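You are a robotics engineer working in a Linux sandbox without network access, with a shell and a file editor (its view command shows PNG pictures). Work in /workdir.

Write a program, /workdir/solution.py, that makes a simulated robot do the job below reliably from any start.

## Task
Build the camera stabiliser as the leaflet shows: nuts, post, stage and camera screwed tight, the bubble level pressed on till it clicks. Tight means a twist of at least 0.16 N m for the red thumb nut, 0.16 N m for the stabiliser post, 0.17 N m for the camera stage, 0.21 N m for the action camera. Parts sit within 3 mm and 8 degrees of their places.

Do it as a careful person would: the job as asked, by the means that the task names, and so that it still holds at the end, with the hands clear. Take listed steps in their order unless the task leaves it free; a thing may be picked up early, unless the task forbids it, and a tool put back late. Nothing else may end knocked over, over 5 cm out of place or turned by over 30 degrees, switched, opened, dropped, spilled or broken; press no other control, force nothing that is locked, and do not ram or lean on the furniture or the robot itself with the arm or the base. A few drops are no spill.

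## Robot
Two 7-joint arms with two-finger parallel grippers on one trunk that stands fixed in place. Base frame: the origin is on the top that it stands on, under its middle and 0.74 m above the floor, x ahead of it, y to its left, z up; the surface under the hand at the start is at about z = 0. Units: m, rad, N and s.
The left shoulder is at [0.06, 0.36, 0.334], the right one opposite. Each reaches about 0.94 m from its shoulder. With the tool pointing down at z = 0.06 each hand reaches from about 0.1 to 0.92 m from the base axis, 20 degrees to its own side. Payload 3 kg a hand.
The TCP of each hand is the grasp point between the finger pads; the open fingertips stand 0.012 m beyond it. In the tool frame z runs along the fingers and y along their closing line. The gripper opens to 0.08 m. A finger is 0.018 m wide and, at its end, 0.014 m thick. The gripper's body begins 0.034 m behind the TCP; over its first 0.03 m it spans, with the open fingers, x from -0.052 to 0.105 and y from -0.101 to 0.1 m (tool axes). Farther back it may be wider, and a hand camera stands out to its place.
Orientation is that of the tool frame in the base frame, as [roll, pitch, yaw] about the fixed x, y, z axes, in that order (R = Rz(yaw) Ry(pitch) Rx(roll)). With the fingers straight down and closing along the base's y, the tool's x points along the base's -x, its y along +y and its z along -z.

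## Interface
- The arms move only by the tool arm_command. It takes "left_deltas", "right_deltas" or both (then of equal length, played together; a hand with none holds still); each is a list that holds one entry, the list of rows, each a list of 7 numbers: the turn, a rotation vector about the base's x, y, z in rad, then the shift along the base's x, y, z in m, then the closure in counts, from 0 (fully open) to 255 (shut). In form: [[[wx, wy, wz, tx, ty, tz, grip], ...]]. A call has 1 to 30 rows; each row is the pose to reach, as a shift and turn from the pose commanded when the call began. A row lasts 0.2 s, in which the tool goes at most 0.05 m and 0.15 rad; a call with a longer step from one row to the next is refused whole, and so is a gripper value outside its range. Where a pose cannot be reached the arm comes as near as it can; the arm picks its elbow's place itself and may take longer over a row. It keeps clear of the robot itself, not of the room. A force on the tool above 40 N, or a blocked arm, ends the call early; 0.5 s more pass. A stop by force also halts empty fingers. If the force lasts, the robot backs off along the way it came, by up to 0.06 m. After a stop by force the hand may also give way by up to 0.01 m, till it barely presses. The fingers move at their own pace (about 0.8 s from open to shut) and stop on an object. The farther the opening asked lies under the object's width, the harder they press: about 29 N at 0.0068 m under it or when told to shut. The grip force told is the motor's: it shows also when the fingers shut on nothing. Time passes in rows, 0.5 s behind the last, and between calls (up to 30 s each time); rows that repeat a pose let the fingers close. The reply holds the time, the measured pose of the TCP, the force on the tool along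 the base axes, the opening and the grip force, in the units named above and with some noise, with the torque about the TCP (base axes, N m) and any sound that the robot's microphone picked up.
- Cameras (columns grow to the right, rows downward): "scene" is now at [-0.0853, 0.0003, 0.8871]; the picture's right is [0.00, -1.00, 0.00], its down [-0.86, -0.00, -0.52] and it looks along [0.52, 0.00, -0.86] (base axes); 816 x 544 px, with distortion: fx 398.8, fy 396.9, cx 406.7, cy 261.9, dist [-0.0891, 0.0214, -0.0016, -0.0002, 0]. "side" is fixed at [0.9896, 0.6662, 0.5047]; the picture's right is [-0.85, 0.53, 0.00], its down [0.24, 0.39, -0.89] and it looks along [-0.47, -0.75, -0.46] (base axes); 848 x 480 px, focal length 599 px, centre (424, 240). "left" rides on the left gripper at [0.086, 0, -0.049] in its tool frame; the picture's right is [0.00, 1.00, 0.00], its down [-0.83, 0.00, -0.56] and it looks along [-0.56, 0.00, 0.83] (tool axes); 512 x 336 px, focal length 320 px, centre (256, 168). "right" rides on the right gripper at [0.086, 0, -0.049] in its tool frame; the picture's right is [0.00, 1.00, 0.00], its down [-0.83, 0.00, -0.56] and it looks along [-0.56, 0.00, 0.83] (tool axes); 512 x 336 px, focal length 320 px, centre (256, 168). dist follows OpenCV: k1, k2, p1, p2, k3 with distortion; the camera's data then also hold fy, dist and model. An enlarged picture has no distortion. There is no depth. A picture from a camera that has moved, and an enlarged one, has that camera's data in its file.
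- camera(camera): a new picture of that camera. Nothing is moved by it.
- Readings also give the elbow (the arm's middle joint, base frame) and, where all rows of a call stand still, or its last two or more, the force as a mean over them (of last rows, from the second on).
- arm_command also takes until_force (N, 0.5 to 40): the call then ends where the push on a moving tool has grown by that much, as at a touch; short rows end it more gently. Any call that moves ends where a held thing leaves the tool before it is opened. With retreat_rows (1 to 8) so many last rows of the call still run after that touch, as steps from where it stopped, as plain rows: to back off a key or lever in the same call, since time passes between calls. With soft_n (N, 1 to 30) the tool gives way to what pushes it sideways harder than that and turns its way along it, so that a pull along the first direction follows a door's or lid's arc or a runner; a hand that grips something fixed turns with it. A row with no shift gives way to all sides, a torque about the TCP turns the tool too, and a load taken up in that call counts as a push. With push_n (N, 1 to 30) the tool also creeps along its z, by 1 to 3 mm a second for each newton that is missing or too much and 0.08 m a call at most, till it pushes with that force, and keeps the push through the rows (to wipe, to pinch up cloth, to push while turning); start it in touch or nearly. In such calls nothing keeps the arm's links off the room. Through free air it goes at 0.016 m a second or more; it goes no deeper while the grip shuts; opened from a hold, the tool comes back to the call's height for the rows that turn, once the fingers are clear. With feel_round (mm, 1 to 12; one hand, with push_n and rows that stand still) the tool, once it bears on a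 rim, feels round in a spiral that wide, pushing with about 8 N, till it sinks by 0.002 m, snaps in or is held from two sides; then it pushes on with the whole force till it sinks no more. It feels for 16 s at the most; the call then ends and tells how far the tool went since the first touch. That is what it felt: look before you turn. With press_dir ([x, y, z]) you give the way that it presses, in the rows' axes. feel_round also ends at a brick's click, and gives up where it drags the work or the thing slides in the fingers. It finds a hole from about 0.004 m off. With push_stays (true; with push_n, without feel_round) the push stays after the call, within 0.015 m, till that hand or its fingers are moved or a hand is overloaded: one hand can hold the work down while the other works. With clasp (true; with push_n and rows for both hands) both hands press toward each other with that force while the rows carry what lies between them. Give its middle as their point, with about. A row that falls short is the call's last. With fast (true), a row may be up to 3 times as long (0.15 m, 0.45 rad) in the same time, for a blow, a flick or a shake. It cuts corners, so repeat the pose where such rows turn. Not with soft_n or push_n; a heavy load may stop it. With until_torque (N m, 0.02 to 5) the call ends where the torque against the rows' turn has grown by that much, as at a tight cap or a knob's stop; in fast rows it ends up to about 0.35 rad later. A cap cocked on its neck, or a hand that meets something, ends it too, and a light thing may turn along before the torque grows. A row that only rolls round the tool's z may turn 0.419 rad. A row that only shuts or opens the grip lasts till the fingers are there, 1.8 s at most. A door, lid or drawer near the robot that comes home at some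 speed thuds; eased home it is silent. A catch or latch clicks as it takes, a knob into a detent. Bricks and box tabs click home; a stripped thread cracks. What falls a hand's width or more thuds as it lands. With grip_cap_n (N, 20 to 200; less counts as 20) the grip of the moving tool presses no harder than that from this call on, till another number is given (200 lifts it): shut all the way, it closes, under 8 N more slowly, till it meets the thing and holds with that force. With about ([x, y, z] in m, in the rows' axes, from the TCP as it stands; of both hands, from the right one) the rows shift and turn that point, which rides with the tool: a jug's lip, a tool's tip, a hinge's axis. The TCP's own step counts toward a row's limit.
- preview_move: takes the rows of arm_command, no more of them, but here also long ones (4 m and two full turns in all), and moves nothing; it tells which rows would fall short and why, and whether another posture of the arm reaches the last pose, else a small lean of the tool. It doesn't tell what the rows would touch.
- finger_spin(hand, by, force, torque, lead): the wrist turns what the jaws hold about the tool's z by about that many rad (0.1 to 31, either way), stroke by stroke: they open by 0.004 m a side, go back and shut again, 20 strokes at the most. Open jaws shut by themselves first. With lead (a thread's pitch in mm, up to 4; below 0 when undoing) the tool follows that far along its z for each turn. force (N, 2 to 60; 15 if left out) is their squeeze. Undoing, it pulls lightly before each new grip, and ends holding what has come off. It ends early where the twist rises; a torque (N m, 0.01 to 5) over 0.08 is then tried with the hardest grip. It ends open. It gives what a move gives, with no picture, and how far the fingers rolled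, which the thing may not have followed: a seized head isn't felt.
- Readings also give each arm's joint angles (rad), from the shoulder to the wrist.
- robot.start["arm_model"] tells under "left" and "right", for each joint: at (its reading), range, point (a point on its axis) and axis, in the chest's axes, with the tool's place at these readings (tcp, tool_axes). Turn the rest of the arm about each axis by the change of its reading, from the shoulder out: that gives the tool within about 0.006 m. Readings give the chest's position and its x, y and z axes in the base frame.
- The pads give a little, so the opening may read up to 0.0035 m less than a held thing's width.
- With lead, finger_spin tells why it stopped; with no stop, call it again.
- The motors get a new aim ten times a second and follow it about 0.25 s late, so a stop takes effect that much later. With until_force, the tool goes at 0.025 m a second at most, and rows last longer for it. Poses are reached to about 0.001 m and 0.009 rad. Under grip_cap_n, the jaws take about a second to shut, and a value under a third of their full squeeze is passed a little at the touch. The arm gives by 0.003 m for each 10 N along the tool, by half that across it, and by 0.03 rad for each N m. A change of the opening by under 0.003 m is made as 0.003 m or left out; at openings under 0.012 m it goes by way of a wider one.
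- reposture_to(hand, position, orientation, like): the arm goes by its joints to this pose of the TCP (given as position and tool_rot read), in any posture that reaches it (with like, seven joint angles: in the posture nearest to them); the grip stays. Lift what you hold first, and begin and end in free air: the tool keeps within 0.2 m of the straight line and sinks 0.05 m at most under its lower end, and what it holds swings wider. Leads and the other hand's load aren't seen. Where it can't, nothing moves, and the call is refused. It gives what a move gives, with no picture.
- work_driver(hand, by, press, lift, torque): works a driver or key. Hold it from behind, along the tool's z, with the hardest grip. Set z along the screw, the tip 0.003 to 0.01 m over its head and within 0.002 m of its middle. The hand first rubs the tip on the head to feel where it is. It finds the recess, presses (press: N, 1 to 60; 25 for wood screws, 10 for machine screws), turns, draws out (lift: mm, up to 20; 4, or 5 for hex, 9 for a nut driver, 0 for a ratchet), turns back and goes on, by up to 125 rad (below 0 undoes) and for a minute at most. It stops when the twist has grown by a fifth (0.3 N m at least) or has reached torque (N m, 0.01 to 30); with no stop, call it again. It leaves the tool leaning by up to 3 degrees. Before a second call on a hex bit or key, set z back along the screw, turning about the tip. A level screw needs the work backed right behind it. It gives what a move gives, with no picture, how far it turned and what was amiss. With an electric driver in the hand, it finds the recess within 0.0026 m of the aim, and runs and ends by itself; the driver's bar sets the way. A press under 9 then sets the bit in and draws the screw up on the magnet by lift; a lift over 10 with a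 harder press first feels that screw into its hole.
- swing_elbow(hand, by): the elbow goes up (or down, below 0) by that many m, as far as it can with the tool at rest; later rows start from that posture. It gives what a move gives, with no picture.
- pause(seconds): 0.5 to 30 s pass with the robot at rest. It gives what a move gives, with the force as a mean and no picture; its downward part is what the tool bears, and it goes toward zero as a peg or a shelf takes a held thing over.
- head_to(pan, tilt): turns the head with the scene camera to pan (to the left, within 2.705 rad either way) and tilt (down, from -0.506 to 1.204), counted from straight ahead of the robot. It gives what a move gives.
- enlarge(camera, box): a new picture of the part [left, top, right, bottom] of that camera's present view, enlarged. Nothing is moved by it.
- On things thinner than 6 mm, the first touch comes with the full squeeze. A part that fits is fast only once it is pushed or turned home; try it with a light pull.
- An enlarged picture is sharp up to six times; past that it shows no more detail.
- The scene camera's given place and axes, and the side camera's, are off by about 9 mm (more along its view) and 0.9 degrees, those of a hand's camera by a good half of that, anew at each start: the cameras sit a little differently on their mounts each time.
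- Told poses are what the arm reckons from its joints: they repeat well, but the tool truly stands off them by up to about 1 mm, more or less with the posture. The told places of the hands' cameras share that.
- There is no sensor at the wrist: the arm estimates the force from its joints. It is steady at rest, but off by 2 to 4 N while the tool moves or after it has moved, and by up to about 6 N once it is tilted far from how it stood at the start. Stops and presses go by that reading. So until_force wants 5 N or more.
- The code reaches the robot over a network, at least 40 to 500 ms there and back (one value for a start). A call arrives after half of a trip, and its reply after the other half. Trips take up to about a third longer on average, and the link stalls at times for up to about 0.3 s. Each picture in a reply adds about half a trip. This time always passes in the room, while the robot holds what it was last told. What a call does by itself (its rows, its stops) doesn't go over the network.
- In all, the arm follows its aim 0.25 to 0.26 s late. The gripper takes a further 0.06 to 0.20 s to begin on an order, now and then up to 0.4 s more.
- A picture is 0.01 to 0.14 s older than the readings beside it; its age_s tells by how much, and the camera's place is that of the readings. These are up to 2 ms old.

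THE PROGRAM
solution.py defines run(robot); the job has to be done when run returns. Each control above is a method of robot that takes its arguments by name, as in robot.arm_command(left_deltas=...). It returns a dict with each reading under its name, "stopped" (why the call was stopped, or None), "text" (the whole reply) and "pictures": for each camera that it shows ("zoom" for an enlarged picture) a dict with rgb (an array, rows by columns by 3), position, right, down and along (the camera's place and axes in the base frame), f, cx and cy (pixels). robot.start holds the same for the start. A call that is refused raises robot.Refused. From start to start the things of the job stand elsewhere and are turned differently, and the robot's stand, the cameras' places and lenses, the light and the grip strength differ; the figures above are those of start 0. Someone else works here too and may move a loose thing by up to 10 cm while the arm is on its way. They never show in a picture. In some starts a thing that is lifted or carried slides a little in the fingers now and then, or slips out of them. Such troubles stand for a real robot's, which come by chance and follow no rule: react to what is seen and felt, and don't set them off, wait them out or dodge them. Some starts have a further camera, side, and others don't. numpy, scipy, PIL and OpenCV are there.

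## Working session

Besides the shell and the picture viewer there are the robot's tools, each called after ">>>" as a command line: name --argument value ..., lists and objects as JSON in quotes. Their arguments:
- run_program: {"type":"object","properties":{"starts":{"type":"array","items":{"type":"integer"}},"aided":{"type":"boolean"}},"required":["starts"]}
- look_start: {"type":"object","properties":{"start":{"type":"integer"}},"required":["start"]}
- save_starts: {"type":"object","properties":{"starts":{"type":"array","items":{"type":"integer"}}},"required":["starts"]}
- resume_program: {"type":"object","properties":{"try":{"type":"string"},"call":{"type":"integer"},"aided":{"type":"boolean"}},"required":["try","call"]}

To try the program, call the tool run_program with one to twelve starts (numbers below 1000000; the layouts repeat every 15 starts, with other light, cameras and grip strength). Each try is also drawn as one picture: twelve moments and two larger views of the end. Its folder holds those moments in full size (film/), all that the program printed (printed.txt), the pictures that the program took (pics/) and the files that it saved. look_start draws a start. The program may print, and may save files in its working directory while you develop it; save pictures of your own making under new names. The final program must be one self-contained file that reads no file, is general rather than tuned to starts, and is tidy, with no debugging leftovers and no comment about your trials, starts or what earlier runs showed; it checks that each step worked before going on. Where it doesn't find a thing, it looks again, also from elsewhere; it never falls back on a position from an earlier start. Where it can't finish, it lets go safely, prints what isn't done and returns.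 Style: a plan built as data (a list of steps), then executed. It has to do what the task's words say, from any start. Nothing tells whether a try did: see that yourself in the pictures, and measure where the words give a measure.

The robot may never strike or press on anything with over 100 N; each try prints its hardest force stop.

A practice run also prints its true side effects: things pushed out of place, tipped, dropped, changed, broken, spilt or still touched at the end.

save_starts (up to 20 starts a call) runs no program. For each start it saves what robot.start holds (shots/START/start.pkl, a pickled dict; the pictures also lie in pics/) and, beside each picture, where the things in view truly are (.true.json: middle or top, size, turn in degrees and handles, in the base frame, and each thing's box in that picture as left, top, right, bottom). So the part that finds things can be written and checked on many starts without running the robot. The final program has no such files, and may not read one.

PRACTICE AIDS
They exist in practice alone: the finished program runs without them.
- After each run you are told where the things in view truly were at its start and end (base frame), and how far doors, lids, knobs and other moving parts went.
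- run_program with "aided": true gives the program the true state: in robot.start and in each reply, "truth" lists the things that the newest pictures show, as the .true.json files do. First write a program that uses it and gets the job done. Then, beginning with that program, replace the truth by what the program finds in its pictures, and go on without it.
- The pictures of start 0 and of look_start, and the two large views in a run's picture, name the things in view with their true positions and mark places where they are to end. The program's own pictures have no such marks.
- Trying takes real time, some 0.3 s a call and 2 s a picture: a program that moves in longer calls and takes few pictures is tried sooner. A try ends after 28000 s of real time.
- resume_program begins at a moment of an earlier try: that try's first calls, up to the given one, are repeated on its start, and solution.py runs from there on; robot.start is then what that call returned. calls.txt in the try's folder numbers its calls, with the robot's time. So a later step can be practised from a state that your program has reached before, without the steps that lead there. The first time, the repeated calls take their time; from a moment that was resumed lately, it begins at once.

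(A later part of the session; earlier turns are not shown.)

```bash
cd /workdir && cat src/d_arm.py src/e_grasps.py
```

```text
# ---------------------------------------------------------------------------- the robot

FULL_GAP, FINGERTIP, PALM = 0.08, 0.012, 0.034
DOWN = np.diag([-1.0, 1.0, -1.0])
ROW_SHIFT, ROW_TURN, ROW_ROLL, MOST_ROWS = 0.045, 0.14, 0.41, 30
REST_POSTURE = [-0.35, -0.52, -0.32, 2.48, -0.17, 1.15, 0.03]
SAFE_HEIGHT = 0.38


@lru_cache(maxsize=None)
def hand_spheres(gap_mm):
    """Spheres that fill the hand: rows of x, y, z and radius in the tool's frame."""
    rows = []
    for side, z in product((1, -1), (10, 4, -2, -8, -15, -22, -29)):
        thickness = 14 + 0.28 * (10 - z)
        rows += [(x, side * (gap_mm / 2 + y), z, 2) for x in (-7, 7) for y in (2, thickness - 2)]
        rows += [(0, side * (gap_mm + thickness) / 2, min(z, 5), 7)]
    rows += [(x, y, -47, 13) for x in (-9, 9) for y in np.linspace(-89, 89, 16)]
    rows += [(0, y, z, 30) for z in (-66, -84) for y in np.linspace(-73, 73, 9)]
    rows += [(-38, y, z, 16) for y in (-8, 8) for z in (-63, -74)] + [(-49, y, -48, 4) for y in (-16, 0, 16)]
    rows += [(94, 0, -62, 25), (74, 0, -75, 15), (55, 0, -86, 15), (36, 0, -93, 15)]
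    rows += [(0, y, -132, 32) for y in (-60, 60)] + [(0, 0, z, 50) for z in range(-130, -290, -30)]
    return np.array(rows) * MM


def placed(spheres, poses):
    return np.vstack([np.c_[pose(spheres[:, :3]), spheres[:, 3]] for pose in poses])


def hand_at(pose, gap):
    return placed(hand_spheres(round(gap / MM)), [pose])


def distance_between(spheres, points):
    return (norm(spheres[:, None, :3] - points) - spheres[:, 3:]).min()


def lean_and_roll(a, b):
    """The turn from a to b, split into a swing of the z axis and a roll about it."""
    lean = swing(a.axis, b.axis)
    return lean, turn_vector(b.R @ (turn(lean) @ a.R).T) @ b.axis


def line(a, b, shift=ROW_SHIFT, angle=ROW_TURN, winding=0):
    """Evenly spaced poses after a, up to b, with so many more whole rolls on the way."""
    lean, roll = lean_and_roll(a, b)
    roll += winding * 2 * np.pi
    count = int(max(norm(b.p - a.p) / shift, np.hypot(norm(lean), roll) / angle)) + 1
    return [Pose(a.p + (b.p - a.p) * s, turn(lean * s) @ turn(a.axis * roll * s) @ a.R)
            for s in np.arange(1, count + 1) / count]


def raised(pose, height):
    return pose.shifted(Z * max(0.0, height - pose.p[2]))


class Chain:
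    """The kinematics of an arm."""

    def __init__(self, model, chest):
        self.zero, self.range = np.array(model["at"]), np.array(model["range"])
        self.points, self.axes = chest(model["point"]), unit(np.array(model["axis"])) @ chest.R.T
        self.tool = chest @ Pose(model["tcp"], Rotation.from_matrix(np.transpose(model["tool_axes"])).as_matrix())

    def forward(self, q):
        """The tool's pose, and a point on each joint's axis with its direction."""
        link, points, axes = Pose(), [], []
        for point, axis, angle in zip(self.points, self.axes, q - self.zero):
            points.append(link(point))
            axes.append(link.R @ axis)
            R = turn(axis * angle)
            link = link @ Pose(point - R @ point, R)
        return link @ self.tool, np.array(points), np.array(axes)

    def follow(self, q, poses):
        """The last posture and the spheres that the arm sweeps; no posture if out of reach."""
        swept = []
        for pose in poses:
            before = q
            for _ in range(2):
                tool, points, axes = self.forward(q)
                J = np.vstack([np.cross(axes, tool.p - points).T, axes.T])
                miss = np.r_[pose.p - tool.p, cv2.Rodrigues(pose.R @ tool.R.T)[0].ravel()]
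                q = q + J.T @ np.linalg.solve(J @ J.T + 1e-6 * np.eye(6), miss)
            at_limit = (q < self.range[:, 0] + 0.08) & (q < before) | (q > self.range[:, 1] - 0.08) & (q > before)
            if at_limit.any() or q[3] < min(0.7, before[3]) or np.abs(q - before).max() > 0.4:
                return None, None
            forearm, outward = np.linspace(points[3], points[5], 6), axes[5] * np.sign(points[1, 1])
            swept += [np.linspace(points[1], points[3], 5), forearm + 0.07 * outward, forearm - 0.03 * outward,
                      points[6:]]
        return q, np.insert(np.vstack(swept), 3, 0.06, axis=1)


class Course:
    """A motion that is played through on the models. It is false once it has met an obstacle."""

    def __init__(self, arm, gap=None):
        self.arm, self.pose, self.q, self.load = arm, arm.pose, arm.q, arm.load
        self.gap, self.rows, self.in_reach = gap or arm.gap, [], True
        self.own_base, self.other_arm = arm.middle_line()[:6], arm.other.middle_line()

    def __bool__(self):
        return self.q is not None

    def but(self, **changes):
        course = copy(self)
        vars(course).update(changes)
        return course

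    def is_clear(self, poses, margin, close_to=()):
        spheres = hand_spheres(round(self.gap / MM))
        if self.load and not close_to:
            hull = self.load.hull[::len(self.load.kind.hull) // 80 + 1]
            spheres = np.vstack([spheres, np.insert(hull, 3, MM, axis=1)])
        return self.arm.bench.is_clear(placed(spheres, poses), margin, close_to)

    def straight(self, goal, margin=CLOSE, close_to=(), winding=0):
        if not (self and self.is_clear([goal], margin, close_to)
                and self.is_clear(line(self.pose, goal, 0.01, 0.08, winding), margin, close_to)):
            return self.but(q=None)
        rows = line(self.pose, goal, winding=winding)
        q, links = self.arm.chain.follow(self.q, rows)
        if q is None:
            return self.but(q=None, in_reach=False)
        hand = placed(hand_spheres(80)[::3], rows)
        if not (self.arm.bench.is_clear(links, margin) and distance_between(hand, self.own_base) > 0.11
                and distance_between(np.vstack([hand, links]), self.other_arm) > 0.135):
            return self.but(q=None)
        return self.but(pose=goal, q=q, rows=[*self.rows, *rows, goal])

    def travel(self, goal, margin=WIDE):
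        """Up, across and down, as low as the things on the way allow."""
        if not self or not self.is_clear([goal], CLOSE):
            return self.but(q=None)
        for winding in (0, -np.sign(lean_and_roll(self.pose, goal)[1])):
            lowest = min(self.pose.p[2], goal.p[2])
            for height in np.arange(lowest, max(lowest, SAFE_HEIGHT) + 0.05, 0.04):
                up, over = raised(self.pose, height), raised(goal, height)
                course = self.straight(up, HAIR) if height > self.pose.p[2] else self
                course = course.straight(over, margin, winding=winding)
                course = course.straight(goal) if height > goal.p[2] else course
                if course:
                    return course
                if not course.in_reach:
                    break
        return self.but(q=None)

    def roll_room(self, sense):
        """How far the wrist can still roll, anticlockwise (1) or clockwise (-1) seen from above."""
        rising = int(sense * self.arm.chain.forward(self.q)[2][6, 2] > 0)
        return max(0.0, abs(self.arm.chain.range[6, rising] - self.q[6]) - 0.15)


class Camera:
    def __init__(self, robot, name, bench):
        self.robot, self.name, self.bench = robot, name, bench
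        picture = robot.start["pictures"][name]
        self.f, self.size = picture["f"], np.array(picture["rgb"].shape[1::-1])
        self.centre = np.array([picture["cx"], picture["cy"]])
        self.mount, self.mat_colour = Pose(), MAT_COLOUR * 255

    def snap(self, told, points):
        """An enlarged view of some points, from the camera's told pose."""
        local = (told @ self.mount).local(points)
        pixels = np.clip(self.centre + self.f * local[:, :2] / np.maximum(local[:, 2:], 0.01), 0, self.size)
        half = self.size / 2 * np.clip((np.ptp(pixels, axis=0) / self.size).max(), 1 / 6, 1)
        middle = np.clip((pixels.min(0) + pixels.max(0)) / 2, half, self.size - half)
        box = np.r_[middle - half, middle + half].round().astype(int).tolist()
        return View(self.robot.enlarge(camera=self.name, box=box)["pictures"]["zoom"], self.mount, self.mat_colour)

    def balance(self, view):
        """Takes the mat's colour from a view that shows enough of it."""
        pixels = np.array(list(product(np.linspace(0.05, 0.95, 16), repeat=2))) * view.size
        points = view.on_plane(pixels, MAT_HEIGHT + MM)
        bare = (self.bench.outside(points) < -0.015) & view.in_sight(points, self.bench.things)
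        if bare.mean() > 0.25:
            view.mat_colour = self.mat_colour = view.colour_at(points[bare])
        return view


class Arm:
    def __init__(self, robot, side, bench):
        self.robot, self.side, self.bench, start = robot, side, bench, robot.start
        chest = Pose(start["chest position"], np.transpose(start["chest axes"]))
        self.chain = Chain(start["arm_model"][side], chest)
        self.shoulder, self.other = self.chain.points[1], None
        self.read(start)
        self.aim, self.closure = self.pose, 0.0  # what was last commanded
        self.load = None                         # the held part, in the tool's frame
        self.illusion = Pose()                   # how the camera's last small errors displace that part
        self.camera, self.calibrated = Camera(robot, side, bench), False
        self.lens = self.pose.inverse() @ camera_pose(start["pictures"][side])
        outward = np.sign(self.shoulder[1])
        self.berth = Pose(self.shoulder * (1, 1, 0) + (0.3, 0.26 * outward, 0.36), turn(Z * 0.6 * outward) @ DOWN)

    def read(self, reply):
        def own(name):
            return np.array(reply[f"{self.side}_{name}"])

        self.pose = Pose(own("position"), Rotation.from_euler("xyz", own("tool_rot")).as_matrix())
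        self.q, self.gap = own("joint angles"), float(own("finger_gap"))
        self.force, self.torque = own("wrist_force"), own("ft_torque")
        self.text = reply["text"]

    def middle_line(self):
        """Points along the arm, from its base to its wrist."""
        corners = [self.shoulder * (1, 1, 0), *self.chain.forward(self.q)[1][1:6:2]]
        return np.vstack([np.linspace(a, b, 6) for a, b in zip(corners, corners[1:])])

    def follow(self, poses, **options):
        """Sends poses as rows. Returns why the arm was stopped, if it was."""
        for first in range(0, len(poses), MOST_ROWS):
            chunk = poses[first:first + MOST_ROWS]
            rows = [[*turn_vector(pose.R @ self.aim.R.T).tolist(), *(pose.p - self.aim.p).tolist(), self.closure]
                    for pose in chunk]
            reply = self.robot.arm_command(**{f"{self.side}_deltas": [rows]}, **options)
            self.read(reply)
            if reply["stopped"] and "until_force" in options and len(poses) > 1:
                way = unit(chunk[-1].p - self.aim.p)
                self.aim = self.aim.shifted(way * (way @ (self.pose.p - self.aim.p)))
            else:
                self.aim = self.pose if reply["stopped"] or "push_n" in options else chunk[-1]
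            if self.load and (self.gap < 0.004 or "left the tool" in str(reply["stopped"])):
                name, self.load = self.load.kind.name, None
                raise Failed(f"the {name} slipped out of the fingers")
            if reply["stopped"]:
                return reply["stopped"]
        return None

    def go(self, goal, shift=ROW_SHIFT, **options):
        return self.follow(line(self.aim, goal, shift), **options)

    def run(self, course):
        if not course:
            raise Failed("found no free way")
        if not self.load:
            self.closure = closure_for(course.gap)
        self.relax()
        if self.follow(course.rows) or norm(self.pose.p - course.pose.p) > 0.006:
            raise Failed("the arm was held up on its way")

    def relax(self):
        """In free air: takes the measured pose for the commanded one if the two have parted."""
        if norm(self.pose.p - self.aim.p) > 1.3 * MM or norm(turn_vector(self.pose.R @ self.aim.R.T)) > 0.6 * DEG:
            self.aim = self.pose

    def settle(self, goal, tip):
        """Comes down to a pose in free air, and again till a point of the tool is well placed."""
        self.go(goal, 0.01)
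        for _ in range(2):
            miss = (self.pose(tip) - goal(tip)) * (1, 1, 0)
            if norm(miss) > 0.5 * MM:
                self.aim = self.aim.shifted(0.7 * miss)
                self.follow([goal.shifted(Z * z * MM) for z in (6, 6, 3, 0)])

    def set_gap(self, gap):
        self.closure = closure_for(gap)
        self.follow([self.aim])

    def roll(self, angle, rate=ROW_ROLL, sink=0.0, about=None, **options):
        """Turns about the upright through a point, or through the tool, and sinks meanwhile."""
        about = self.aim.p if about is None else about
        if norm((about - self.aim.p)[:2]) > 0.1 * MM or angle_between(self.aim.axis, -Z) > DEG:
            rate = min(rate, ROW_TURN)
        count = int(abs(angle) / rate) + 1
        return self.follow([self.aim.turned(Z * angle * s, about).shifted(-Z * sink * s)
                            for s in np.arange(1, count + 1) / count], **options)

    def snap(self, points):
        view = self.camera.snap(self.pose @ self.lens, points)
        view.tool = view.told @ self.lens.inverse()
        view.in_the_way = [Thing(FINGER, view.tool @ upright(Y * side * self.gap / 2, np.arccos(side)))
                           for side in (1, -1)]
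        return self.camera.balance(view)

    def park(self):
        """Takes the hand out of the head camera's view and the other arm's way."""
        if norm(self.pose.p - self.berth.p) > 0.01:
            self.aim = self.pose
            inward = unit((self.shoulder - self.pose.p) * (1, 1, 0))
            beyond_reach = max(0.0, norm((self.shoulder - self.pose.p)[:2]) - 0.65)
            over = raised(self.pose, SAFE_HEIGHT - 0.1)
            self.follow(line(self.pose, over) + line(over, raised(over, SAFE_HEIGHT).shifted(inward * beyond_reach)))
            angles = Rotation.from_matrix(self.berth.R).as_euler("xyz")
            try:
                self.read(self.robot.reposture_to(hand=self.side, position=self.berth.p.tolist(),
                                                  orientation=angles.tolist(), like=REST_POSTURE))
            except self.robot.Refused:
                self.run(Course(self).travel(self.berth))
            self.aim = self.pose


def closure_for(gap):
    return float(np.clip(255 * (1 - gap / FULL_GAP), 0, 255))

# ---------------------------------------------------------------------------- taking and laying down

BACK_OFF = 0.055


@dataclass
class Grasp:
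    pose: Pose
    gap: float
    width: float
    load: Thing               # the part in the tool's frame
    margin: float
    cost: float

    @property
    def before(self):
        return self.pose.shifted(-self.pose.axis * BACK_OFF)


def tool_axes(thing, grip):
    """The orientations in which the fingers can close on a grip."""
    axis = thing.pose.axis
    if grip.axis is None:
        level = unit(swing(Z, axis)) if abs(axis[2]) < 0.999 else thing.pose.R[:, 0]
        closings = [turn(axis * a * DEG) @ level for a in range(0, 360, 15)]
    else:
        closings = [sign * thing.pose.R @ grip.axis for sign in (1, -1)]
    for y in closings:
        if abs(y[2]) < 0.6:
            down = unit(y * y[2] - Z)
            leans = range(-50, 51, 10) if abs(y[2]) < 0.1 or grip.axis is not None else [0]
            for z in [turn(y * a * DEG) @ down for a in leans] + [-axis] * bool(abs(y @ axis) < 0.01 and axis[2] > 0.5):
                yield np.column_stack([np.cross(y, z), y, z])


def grasps(bench, thing, to_mount):
    """The free ways to take a thing, the best first; `to_mount` keeps those it can be mounted with."""
    found = []
    for grip in thing.kind.grips:
        for R in tool_axes(thing, grip):
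            tilt = angle_between(R[:, 2], -thing.pose.axis) / DEG
            camera_above = R[:, 0] @ thing.pose.axis > -0.1
            if to_mount and not (grip.tilt and grip.tilt[0] <= tilt <= grip.tilt[1] and camera_above):
                continue
            for shallow, play in product((0, 3, 5, 7, 8.5, 9.5, 10.5), (14, 8)):
                if tilt < 1 and grip.at[2] + shallow < FINGERTIP / MM + grip.floor:
                    continue
                pose = Pose(thing.pose(np.array(grip.at) * MM) - R[:, 2] * shallow * MM, R)
                gap = min(FULL_GAP, (grip.width + play) * MM)
                if not bench.is_clear(hand_at(pose, gap), CLOSE, [thing]):
                    continue
                swept = np.vstack([hand_at(pose.shifted(-R[:, 2] * d), gap) for d in np.linspace(0, BACK_OFF, 7)])
                margin = next((m for m in (WIDE, 0.01, CLOSE) if bench.is_clear(swept, m, [thing])), None)
                if margin:
                    cost = (0.5 * angle_between(R[:, 2], -Z) + abs(R[2, 1]) + 0.03 * shallow + 0.03 * (14 - play)
                            + 50 * (WIDE - margin) + 40 * bench.intrusion(swept))
                    load = thing.moved(pose.inverse())
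                    found.append(Grasp(pose, gap, grip.width * MM, load, margin, cost))
                    break
    return sorted(found, key=lambda g: g.cost)


def landings(load, R, gap):
    """Ways to lay a held part down over the origin: (cost, tool pose), the best first.

    Rests from which the part can be mounted are cheap. It may be let go a little tilted or high.
    """
    kind, found = load.kind, []
    spins = [turn(Z * a * DEG) for a in range(0, 360, 15 if kind.round else 360)]
    for up in {tuple((spin @ rest).round(6)) for rest in (*kind.ready, *kind.rests) for spin in spins}:
        full = swing(R @ load.pose.R @ up, Z)
        to_go = min(angle_between(np.array(up), ready) for ready in kind.ready)
        for left in np.linspace(0, kind.steady * DEG, 5 if to_go < DEG else 1) if norm(full) < 2 else ():
            tool = Pose(R=turn(full * max(0.0, 1 - left / max(norm(full), 1e-6))) @ R)
            part, hand = load.moved(tool), hand_at(tool, gap)
            lowest = part.hull[:, 2].min()
            drop = max(0.0, lowest - (hand[:, 2] - hand[:, 3]).min() + 2 * MM)
            if drop < 6 * MM and left <= norm(full):
                cost = 3 * to_go + 2 * left + 250 * drop + 0.1 * norm(full) + 0.5 * angle_between(tool.axis, -Z)
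                found.append((cost, tool.shifted(-np.r_[part.centre[:2], lowest - drop])))
    return sorted(found, key=lambda f: f[0])


def free_spots(bench, kind, shoulder):
    """Bare places on the mat, well apart, the roomiest first. An arm should not pass the work to get there."""
    x, y = MAT.solids[1].half[:2] - kind.radius - 0.015
    spots = bench.mat.pose(grid((-x, x, 0.015), (-y, y, 0.015), MAT_HEIGHT))
    room = np.min([t.distance(spots + Z * min(t.top - 0.02, 0.09)) - (0.07 if t.top > 0.08 else 0)
                   for t in bench.apart_from(bench.mat)], axis=0) - kind.radius
    ways, work = (spots - shoulder)[:, :2], (bench.foot.centre - shoulder)[:2]
    passing = norm(work - ways * np.minimum(ways @ work / norm(ways) ** 2, 1)[:, None])
    cost = 0.15 * np.abs(norm(ways) - 0.5) - np.minimum(room, 0.05) - np.minimum(passing, 0.18)
    chosen = []
    for spot in spots[np.argsort(cost)]:
        if len(chosen) < 12 and all(norm(spot - other) > 0.05 for other in chosen):
            chosen.append(spot)
    return chosen
```

```bash
cd /workdir && sed -n 1,400p src/f_job.py
```

```text
# ---------------------------------------------------------------------------- the job

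THREAD_PITCH = 1.25 * MM
HOVER = 0.045
TOUCH, PRESS = 8, 30          # N


def around(point, radius):
    return point + radius * np.vstack([np.eye(3), -np.eye(3)])


class Eyes:
    """Finds things and keeps the model of the bench up to date."""

    def __init__(self, robot, bench, arms):
        self.robot, self.bench, self.arms = robot, bench, arms
        self.head, self.head_pose = Camera(robot, "scene", bench), None
        self.dismissed = []

    def from_head(self, centre, width):
        return self.head.snap(self.head_pose, centre + np.outer((-0.5, 0.5), Y * width))

    def halves(self):
        return [self.from_head(self.bench.mat.pose.p * (0.93, 1, 0) + Y * y, 0.74) for y in (-0.21, 0.21)]

    def first_survey(self):
        """Finds the mat, the foot and the leaflet, and tunes the head camera on the mat's edges."""
        bench = self.bench
        for arm in self.arms:
            arm.park()
        self.robot.head_to(pan=0, tilt=1.0)
        self.head_pose = camera_pose(self.robot.camera(camera="scene")["pictures"]["scene"])
        wide = self.from_head(X * 0.42, 1.3)
        wide.mat_colour = self.head.mat_colour = wide.colour_at(grid((0.4, 0.6, 0.02), (-0.2, 0.2, 0.02), 0))
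        ahead = grid((0.3, 0.7, 0.01), (-0.55, 0.55, 0.01), 0)
        bench.mat = bench.candidates(wide, MAT, wide.middle_of("mat", ahead), [])[0]
        halves = self.halves()
        sheet = Thing(Kind("sheet", MAT.solids[:1]), bench.mat.pose)
        self.head.mount = fit([sheet], [v.only("mat") for v in halves], (40, 25, 15, 8, 4, 3),
                              (30, 30, 0, 0, 0, 5), mount=True)
        bench.mat.pose = sheet.pose
        for view in (wide, *halves):
            view.pose = view.told @ self.head.mount
        between_arms = grid((0.1, 0.3, 0.005), (-0.27, 0.27, 0.005), 0.14)
        bench.fixtures = bench.candidates(wide, LEAFLET, wide.middle_of("paper", between_arms), [])[:1]
        self.find_foot(wide, halves)
        for thing in bench.recognise(halves, {PEG: 1, **{k: k.count for k in PARTS}}, bench.in_area, bench.things):
            (bench.fixtures if thing.kind is PEG else bench.loose).append(thing)

    def find_foot(self, wide, halves):
        bench = self.bench
        found = bench.recognise([wide], {FOOT: 1}, bench.in_area, [bench.mat, *bench.fixtures])
        if not found:
            raise Failed("the foot is not to be seen")
        fit(found, halves, (3, 2, 2), (10, 10, 0, 0, 0, 2))
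        pose = upright(found[0].pose.p, np.pi / 2 + wrapped(found[0].pose.yaw - np.pi / 2, np.pi))
        bench.built = bench.built or [Thing(FOOT, pose)]
        bench.move_work(pose)

    def lacking(self):
        there = [t.kind for t in (*self.bench.built, *self.bench.loose)]
        return {kind: kind.count - there.count(kind) for kind in PARTS if kind.count > there.count(kind)}

    def unsearched(self, points):
        return self.bench.in_area(points) & np.all([norm((points - p)[..., :2]) > 0.015 for p in self.dismissed], 0)

    def forget(self, thing):
        """Strikes a part off the list; if it was doubtful, its place is passed over from now on."""
        self.bench.loose.remove(thing)
        if thing.score < CLEAR:
            self.dismissed.append(thing.centre)

    def survey(self):
        """Looks the whole bench over again with the head camera."""
        bench = self.bench
        for arm in self.arms:
            arm.park()
        halves = self.halves()
        if self.seek_work(halves, (0,))[0] < CLEAR:
            self.find_foot(self.from_head(bench.mat.pose.p, 1.1), halves)
        bench.loose = [t for t in bench.loose if likeness([t], halves, bench.apart_from(t)) > CLEAR]
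        bench.loose += bench.recognise(halves, self.lacking(), self.unsearched, bench.things)

    def search(self, kind):
        """Sweeps the bench with the hand cameras till a part of this kind turns up."""
        bench = self.bench
        for y, x in product(np.linspace(-0.42, 0.42, 7), (-0.13, 0.11)):
            place = bench.mat.pose((y, x, MAT_HEIGHT))
            arm = self.take(self.nearest_arms(place)[0])
            try:
                view = self.look(arm, around(place, 0.16), 0.32)
            except OutOfReach:
                continue
            found = bench.recognise([view], self.lacking(), self.unsearched, bench.things)
            bench.loose += [thing for thing in found if thing.score > (PLAUSIBLE + CLEAR) / 2]
            if any(t.kind is kind for t in bench.loose):
                return

    def nearest_arms(self, point):
        return sorted(self.arms, key=lambda arm: norm(arm.shoulder - point))

    def take(self, arm):
        """Clears the field for one arm."""
        arm.other.park()
        return arm

    def look(self, arm, points, distance, thing=None, unlike=None, lean=0, margin=WIDE):
        """Brings the hand camera to where it sees the points, or a thing among them, and takes a view."""
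        centre = (points.min(0) + points.max(0)) / 2
        sights = thing.hull[::7] if thing else centre + (points - centre) * 0.1 + Z * 0.02
        others = self.bench.apart_from(thing, self.bench.mat)
        options = []
        for yaw, farther, tip in product(np.arange(0, 360, 30) * DEG, (0, 0.05, 0.11, 0.18), {lean, 20, -15}):
            R = turn(Z * yaw) @ turn(-Y * tip * DEG) @ DOWN
            pose = Pose(centre - R @ arm.lens(Z * (distance + farther)), R)
            if Course(arm).is_clear([pose], margin):
                cost = 6 * farther + 0.02 * abs(tip - lean) + 0.1 * abs(lean_and_roll(arm.pose, pose)[1])
                cost += 0.15 * abs(wrapped(yaw)) + 4 * hidden(sights, pose(arm.lens.p), others).mean()
                ray = np.insert(np.linspace(centre, pose(arm.lens.p), 8), 3, 0.01, axis=1)
                cost += 60 * self.bench.intrusion(np.vstack([hand_at(pose.shifted(-Z * 0.02), FULL_GAP), ray]))
                if unlike:
                    cost += 2 * max(0.0, 0.8 - angle_between(unlike.pose.axis, R @ arm.lens.axis))
                options.append((cost, pose))
        for _, pose in sorted(options, key=lambda o: o[0]):
            course = Course(arm, FULL_GAP).travel(pose, margin)
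            if course:
                arm.run(course)
                return arm.snap(points)
        raise OutOfReach("found no place to look from")

    def calibrate(self, arm):
        """Finds how a hand camera sits on its mount, from views all round the foot."""
        bench, views = self.bench, []
        first = not any(a.calibrated for a in self.arms)
        seen_from_head, others = bench.foot.pose, bench.apart_from(bench.mat, bench.foot)
        view = self.look(arm, around(bench.foot.centre, 0.16), 0.27, bench.foot, margin=0.035)
        foot = bench.candidates(view, FOOT, view.project(bench.foot.centre), others)[0]
        if foot.score < PLAUSIBLE:
            raise Failed("the foot is not where it was")
        views.append(view)
        outward = np.sign(arm.shoulder[1])
        for yaw, tip, distance, along in ((55, 0, 0.2, 0.06), (30, 25, 0.22, -0.07), (0, 0, 0.14, -0.07),
                                          (-10, -12, 0.15, 0.07), (-50, 20, 0.2, 0.07), (-90, 0, 0.24, 0),
                                          (-130, 10, 0.18, -0.06), (-175, 0, 0.16, 0.03)):
            for farther in (0, 0.04, 0.08, 0.13):
                R = turn(Z * yaw * DEG * outward) @ turn(-Y * tip * DEG) @ DOWN
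                pose = Pose(foot.centre + Y * along - R @ arm.lens(Z * (distance + farther)), R)
                course = Course(arm, FULL_GAP).travel(pose, 0.035)
                if course and course.is_clear([pose], 0.03):
                    arm.run(course)
                    views.append(arm.snap(np.vstack([foot.hull, around(foot.centre, 0.12)])))
                    fit([foot], views[-1:], (12, 8, 4), (10, 10, 0, 0, 0, 3), others)
                    arm.camera.mount = fit([foot], views, (10, 6, 3, 2), (10, 10, 0.3, 0, 0, 2), others, mount=True)
                    break
        arm.camera.mount = fit([foot], views, (2, 1.5, 1, 1), (3, 3, 0.3, 0, 0, 1), others, mount=True)
        if len(views) < 5 or min(likeness([foot], [v], others) for v in views) < PLAUSIBLE:
            arm.camera.mount = Pose()
            raise Failed("the views of the foot do not agree")
        arm.calibrated = True
        yaw = seen_from_head.yaw + wrapped(foot.pose.yaw - seen_from_head.yaw, np.pi)
        motion = upright(np.r_[foot.pose.p[:2], MAT_HEIGHT], yaw) @ seen_from_head.inverse()
        head_was_off = first and norm(foot.pose.p - seen_from_head.p) < 0.03
        for thing in bench.things if head_was_off else bench.built:
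            thing.pose = motion @ thing.pose
        if head_was_off:
            self.head.mount = self.head_pose.inverse() @ motion @ self.head_pose @ self.head.mount

    def examine(self, arm, thing):
        """Measures a loose part from two sides, and brings its neighbours up to date."""
        bench, kind, place = self.bench, thing.kind, thing.centre
        first = self.look(arm, around(place, 0.12), 0.17 + 1.5 * kind.radius, thing)

        def near(points):
            return norm((points - place)[..., :2]) < 0.115

        stale = [t for t in bench.loose if t is thing or norm((t.centre - place)[:2]) < 0.09 and t.kind is not POST
                 and first.in_sight(t.hull[::7], bench.apart_from(t, bench.mat)).mean() > 0.7]
        found = bench.recognise([first], Counter(t.kind for t in stale), near, bench.apart_from(*stale), stale)
        for old, new in sorted(product(stale, found), key=lambda pair: norm(pair[0].centre - pair[1].centre)):
            if old.kind is new.kind and old in stale and new in found:
                old.pose, old.score = new.pose, new.score
                stale.remove(old)
                found.remove(new)
        if thing in stale:
            self.forget(thing)
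            raise Failed(f"the {kind.name} is not where it was seen")
        views = [first, self.look(arm, around(thing.centre, kind.radius + 0.025), 0.13 + 1.5 * kind.radius, thing, first)]
        others = bench.apart_from(thing)
        anchor = thing.pose(kind.solids[0].pose.p)
        guesses = [bench.candidates(view, kind, view.project(anchor), others) for view in views]
        crossing = nearest_to_rays([v.eye for v in views], [g[0].centre for g in guesses])
        guesses = [g.moved(Pose(crossing - g.centre)) for g in (*guesses[0][:3], *guesses[1][:3])] + [copy(thing)]
        guesses += [Thing(kind, thing.pose.turned(axis * np.pi, anchor)) for axis in thing.pose.R.T]
        for guess in guesses:
            fit([guess], views, (5, 3, 2, 1.5, 1), (4, 4, 4, 8, 8, 8), others)
            guess.score = likeness([guess], views, others)
        best = max(guesses, key=lambda g: g.score)
        if min(likeness([best], [view], others) for view in views) < PLAUSIBLE:
            self.forget(thing)
            raise Failed(f"the two views of the {kind.name} do not agree")
        if kind.reversible and best.pose.axis[2] < 0:
            best.pose = best.pose.turned(best.pose.R[:, 0] * np.pi, best.centre)
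        if best.pose.tilt < 3 * DEG:
            best.pose = best.pose.turned(swing(best.pose.axis, Z), best.centre)
        height = bench.height_over_ground(kind, best.pose)
        thing.pose, thing.score = best.pose.shifted(-Z * height * (abs(height) < 2.5 * MM)), best.score

    def seek_work(self, views, yaws, also_hiding=()):
        """The likeness and the foot's pose of the work's best fit, begun from these turns. The handle swings freely."""
        bench, found = self.bench, []
        rigid = [t for t in bench.built if t.kind is not HANDLE]
        others = [*bench.apart_from(bench.mat, *rigid), *also_hiding]
        for yaw in yaws:
            work = [t.moved(Pose().turned(Z * yaw * DEG, bench.foot.pose.p)) for t in rigid]
            fit(work, views, (8, 5, 3, 2, 1) if found else (4, 3, 2, 1), (4, 4, 0, 0, 0, 2), others)
            found.append((likeness(work, views, others, enough=60) * (0.85 if found else 1), work[0].pose))
            if found[-1][0] > CLEAR:
                break
        return max(found, key=lambda f: f[0])

    def follow_work(self, view, also_hiding=()):
        """Follows the work, which stands loose on the mat and may be dragged round."""
        score, pose = self.seek_work([view], (0, 0, -4, 4, -8, 8, -14, 14), also_hiding)
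        if score < PLAUSIBLE:
            raise Failed("the work is not where it was")
        self.bench.move_work(pose)

    def relate(self, part, pivot):
        """Finds with the head camera how a held part hangs over the work, turned about the upright through a pivot."""
        bench = self.bench
        view = self.from_head((part.centre + bench.foot.centre) / 2, 0.36)
        score, seen = self.seek_work([view], (0, 0), [part])
        if score < PLAUSIBLE or norm(seen.p - bench.foot.pose.p) > 6 * MM:
            raise Failed("the work is not where it was")
        view.pose = view.pose.shifted(bench.foot.pose.p - seen.p)
        part = copy(part)
        fit([part], [view], (4, 3, 2, 1.5), (0.3, 0.7, 0.3, 0, 0, 2), bench.things, about=pivot)
        return part


def nearest_to_rays(eyes, points):
    across = [np.eye(3) - np.outer(d, d) for d in unit(np.array(points) - eyes)]
    return np.linalg.solve(sum(across) + 1e-3 * np.eye(3), sum(A @ p for A, p in zip(across, points)) + 1e-3 * points[0])


class Job:
    def __init__(self, robot, plan):
        self.robot, self.bench, self.to_do = robot, Bench(), list(plan)
        self.arms = [Arm(robot, side, self.bench) for side in ("right", "left")]
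        self.arms[1].other, self.arms[0].other = self.arms
        self.eyes = Eyes(robot, self.bench, self.arms)
        self.missed = []     # the poses of grasps that did not work
        self.pending = None  # the part that is on its pin but not yet known to be home

    # ---- places

    def seat(self, step):
        return self.bench.foot.pose @ Pose(np.array(step.seat) * MM)

    def pin(self, step):
        """The built part that carries a step's pin, and the pin's tip in that part's frame."""
        seat, tips = self.seat(step), []
        for thing in self.bench.built:
            on_axis = norm(seat.local(thing.hull)[:, :2]) < 2 * MM
            if on_axis.any():
                tips.append((np.r_[seat.p[:2], thing.hull[on_axis, 2].max()], thing))
        tip, thing = max(tips, key=lambda t: t[0][2])
        return thing, thing.pose.local(tip)

    @contextmanager
    def foreseen(self, thing):
        """The bench as it will be when a loose part has its turn."""
        bench = self.bench
        now = bench.built, bench.loose
        earlier = takewhile(lambda step: step.kind is not thing.kind, self.to_do)
        bench.built, bench.loose = [*bench.built, *(Thing(s.kind, self.seat(s)) for s in earlier if s.seat)], [thing]
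        try:
            yield
        finally:
            bench.built, bench.loose = now

    # ---- taking and laying down

    def effort(self, arm, grasp):
        """What speaks against a grasp: its own cost, the wrist's way there, and earlier misses like it."""
        pose = grasp.pose
        misses = sum(norm(p.p - pose.p) < 0.02 and angle_between(p.axis, pose.axis) < 15 * DEG
                     and abs(p.R[:, 1] @ pose.R[:, 1]) > 0.9 for p in self.missed)
        return grasp.cost + 0.08 * abs(lean_and_roll(arm.pose, pose)[1]) + 2 * misses

    def way_to_grasp(self, arm, thing, grasp):
        """The course to just before a grasp, and the one that goes on till the part is lifted."""
        before = Course(arm, grasp.gap).travel(grasp.before)
        lifted = before.straight(grasp.pose, close_to=[thing])
        return before, lifted.straight(grasp.pose.shifted(Z * BACK_OFF), HAIR, [thing]).but(load=grasp.load)

    def grip(self, arm, thing, grasp, course):
        """Goes to a part, takes a last look at it and closes the fingers on it."""
        arm.run(course)
        others = self.bench.apart_from(thing)
        view, seen = arm.snap(around(thing.centre, thing.kind.radius + 0.012)), copy(thing)
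        fit([seen], [view], (3, 2, 1), (1.5, 1.5, 0.2, 0, 0, 0 if thing.kind.round else 2), others)
        if view.in_sight(seen.hull, others).mean() > 0.5 and likeness([seen], [view], others) < PLAUSIBLE:
            raise Failed(f"the {thing.kind.name} has moved")
        goal = seen.pose @ thing.pose.inverse() @ grasp.pose
        arm.go(goal.shifted(-goal.axis * (BACK_OFF - 0.01)))
        self.missed.append(goal)
        if all(arm.go(goal, step, until_force=TOUCH) and (goal.p - arm.pose.p) @ goal.axis > 2.5 * MM
               for step in (0.01, 0.003)):
            raise Failed(f"the fingers met something on their way to the {thing.kind.name}")
        arm.set_gap(0)
        if abs(arm.gap - grasp.width + 1.5 * MM) > 3.5 * MM:
            raise Failed(f"the fingers did not close well on the {thing.kind.name}")
        self.missed.pop()
        arm.load = seen.moved(arm.pose.inverse())
        arm.load.pose = arm.load.pose.shifted(Y * (grasp.load.pose.p - arm.load.pose.p))

    def lift(self, arm, thing):
        """Lifts the gripped part, after a picture of it at its known place for later ones to be compared with."""
        self.bench.loose.remove(thing)
        known, arm.illusion = arm.load, Pose()
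        self.measure_load(arm, arm.snap(known.moved(arm.pose).hull))
        lean, shift = turn_vector(arm.load.pose.R @ known.pose.R.T), arm.load.centre - known.centre
        arm.illusion = Pose().turned(lean * Y, known.centre).shifted(shift * (X + Z))
        arm.load = arm.load.moved(arm.illusion.inverse())
        if thing.kind is POST and thing.pose.tilt < DEG:
            self.bench.fixtures.append(Thing(PIN, thing.pose))
        arm.go(arm.aim.shifted(Z * 0.02), 0.007)
        if arm.go(arm.aim.shifted(Z * (BACK_OFF - 0.02)), 0.02):
            raise Failed(f"the {thing.kind.name} does not come up")

    def measure_load(self, arm, view):
        """Finds how the held part lies in the fingers now, and returns it in the base frame."""
        part = arm.load.moved(view.tool)
        fit([part], [view], (5, 3, 2, 1.5, 1), (2, 2, 2, 4, 4, 0 if part.kind.round and part.pose.tilt < 0.2 else 4))
        if view.in_sight(part.hull, []).mean() > 0.25:
            if likeness([part], [view]) < PLAUSIBLE * 0.6:
                raise Failed(f"the {part.kind.name} does not lie in the fingers as it should")
            arm.load = part.moved((view.tool @ arm.illusion).inverse())
        return arm.load.moved(view.tool)

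    def let_go(self, arm):
        """Opens the fingers and backs off."""
        arm.load = None
        arm.set_gap(min(FULL_GAP, arm.gap + 0.012))
        arm.go(arm.aim.shifted(-arm.aim.axis * BACK_OFF), 0.02)

    def lay_down(self, arm):
        """Puts the held part on a free spot of the mat, as nearly ready for mounting as can be."""
        bench, load, gap = self.bench, arm.load, min(FULL_GAP, arm.gap + 0.012)
        spots = free_spots(bench, load.kind, arm.shoulder)
        for (_, landing), spot in product(landings(load, arm.pose.R, gap)[:10], spots):
            poses = [upright(spot, yaw) @ landing for yaw in np.arange(0, 360, 30) * DEG]
            for pose in sorted(poses, key=lambda p: abs(lean_and_roll(arm.pose, p)[1]) + 2 * p.axis @ unit(arm.shoulder - spot)):
                part, hand = load.moved(pose), Course(arm, gap)
                away = line(pose, pose.shifted(-pose.axis * BACK_OFF), 0.01)
                if not (hand.is_clear([pose, *away], 0.01, [part])
                        and bench.is_clear(np.insert(part.hull + Z * 3 * MM, 3, 0, axis=1), 0.012, [part])):
                    continue
                course = hand.travel(pose.shifted(Z * 0.035))
                if course.straight(pose, close_to=[part]).straight(away[-1], close_to=[part]):
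                    arm.run(course)
                    arm.go(pose, 0.01, until_force=TOUCH)
                    up = max((*load.kind.ready, *load.kind.rests), key=lambda up: part.pose.R[2] @ up)
                    part.pose = part.pose.turned(swing(part.pose.R @ up, Z), part.centre)
                    part.pose = part.pose.shifted(-Z * bench.height_over_ground(part.kind, part.pose))
                    bench.loose.append(part)
                    return self.let_go(arm)
        raise Failed(f"found no place to put the {load.kind.name} down")

    def restage(self, arm, thing):
        """Moves a part to where it is easier to take, and sets it upright. Tells whether it could."""
        ranked = []
        for grasp in grasps(self.bench, thing, False):
            ways = landings(grasp.load, grasp.pose.R, grasp.gap)
            if ways:
                ranked.append((ways[0][0] + self.effort(arm, grasp), grasp))
        for _, grasp in sorted(ranked, key=lambda r: r[0]):
            course, lifted = self.way_to_grasp(arm, thing, grasp)
            if lifted:
                self.grip(arm, thing, grasp, course)
                self.lift(arm, thing)
                self.measure_load(arm, arm.snap(arm.load.moved(arm.pose).hull))
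                self.lay_down(arm)
                return True
        return False

    def choose(self, kind):
        """The loose part of a kind that is surest to be one, searched for if need be."""
        for find in (self.eyes.survey, lambda: self.eyes.search(kind)):
            if not any(t.kind is kind for t in self.bench.loose):
                find()
        things = [t for t in self.bench.loose if t.kind is kind]
        if not things:
            self.eyes.dismissed = []
            raise Failed(f"no {kind.name} is to be seen")
        return min(things, key=lambda t: (t.score < CLEAR) + norm(t.centre - self.bench.foot.centre))

    def fetch(self, step):
        """Takes a part so that it can be mounted; it is restaged first where it lies badly."""
```

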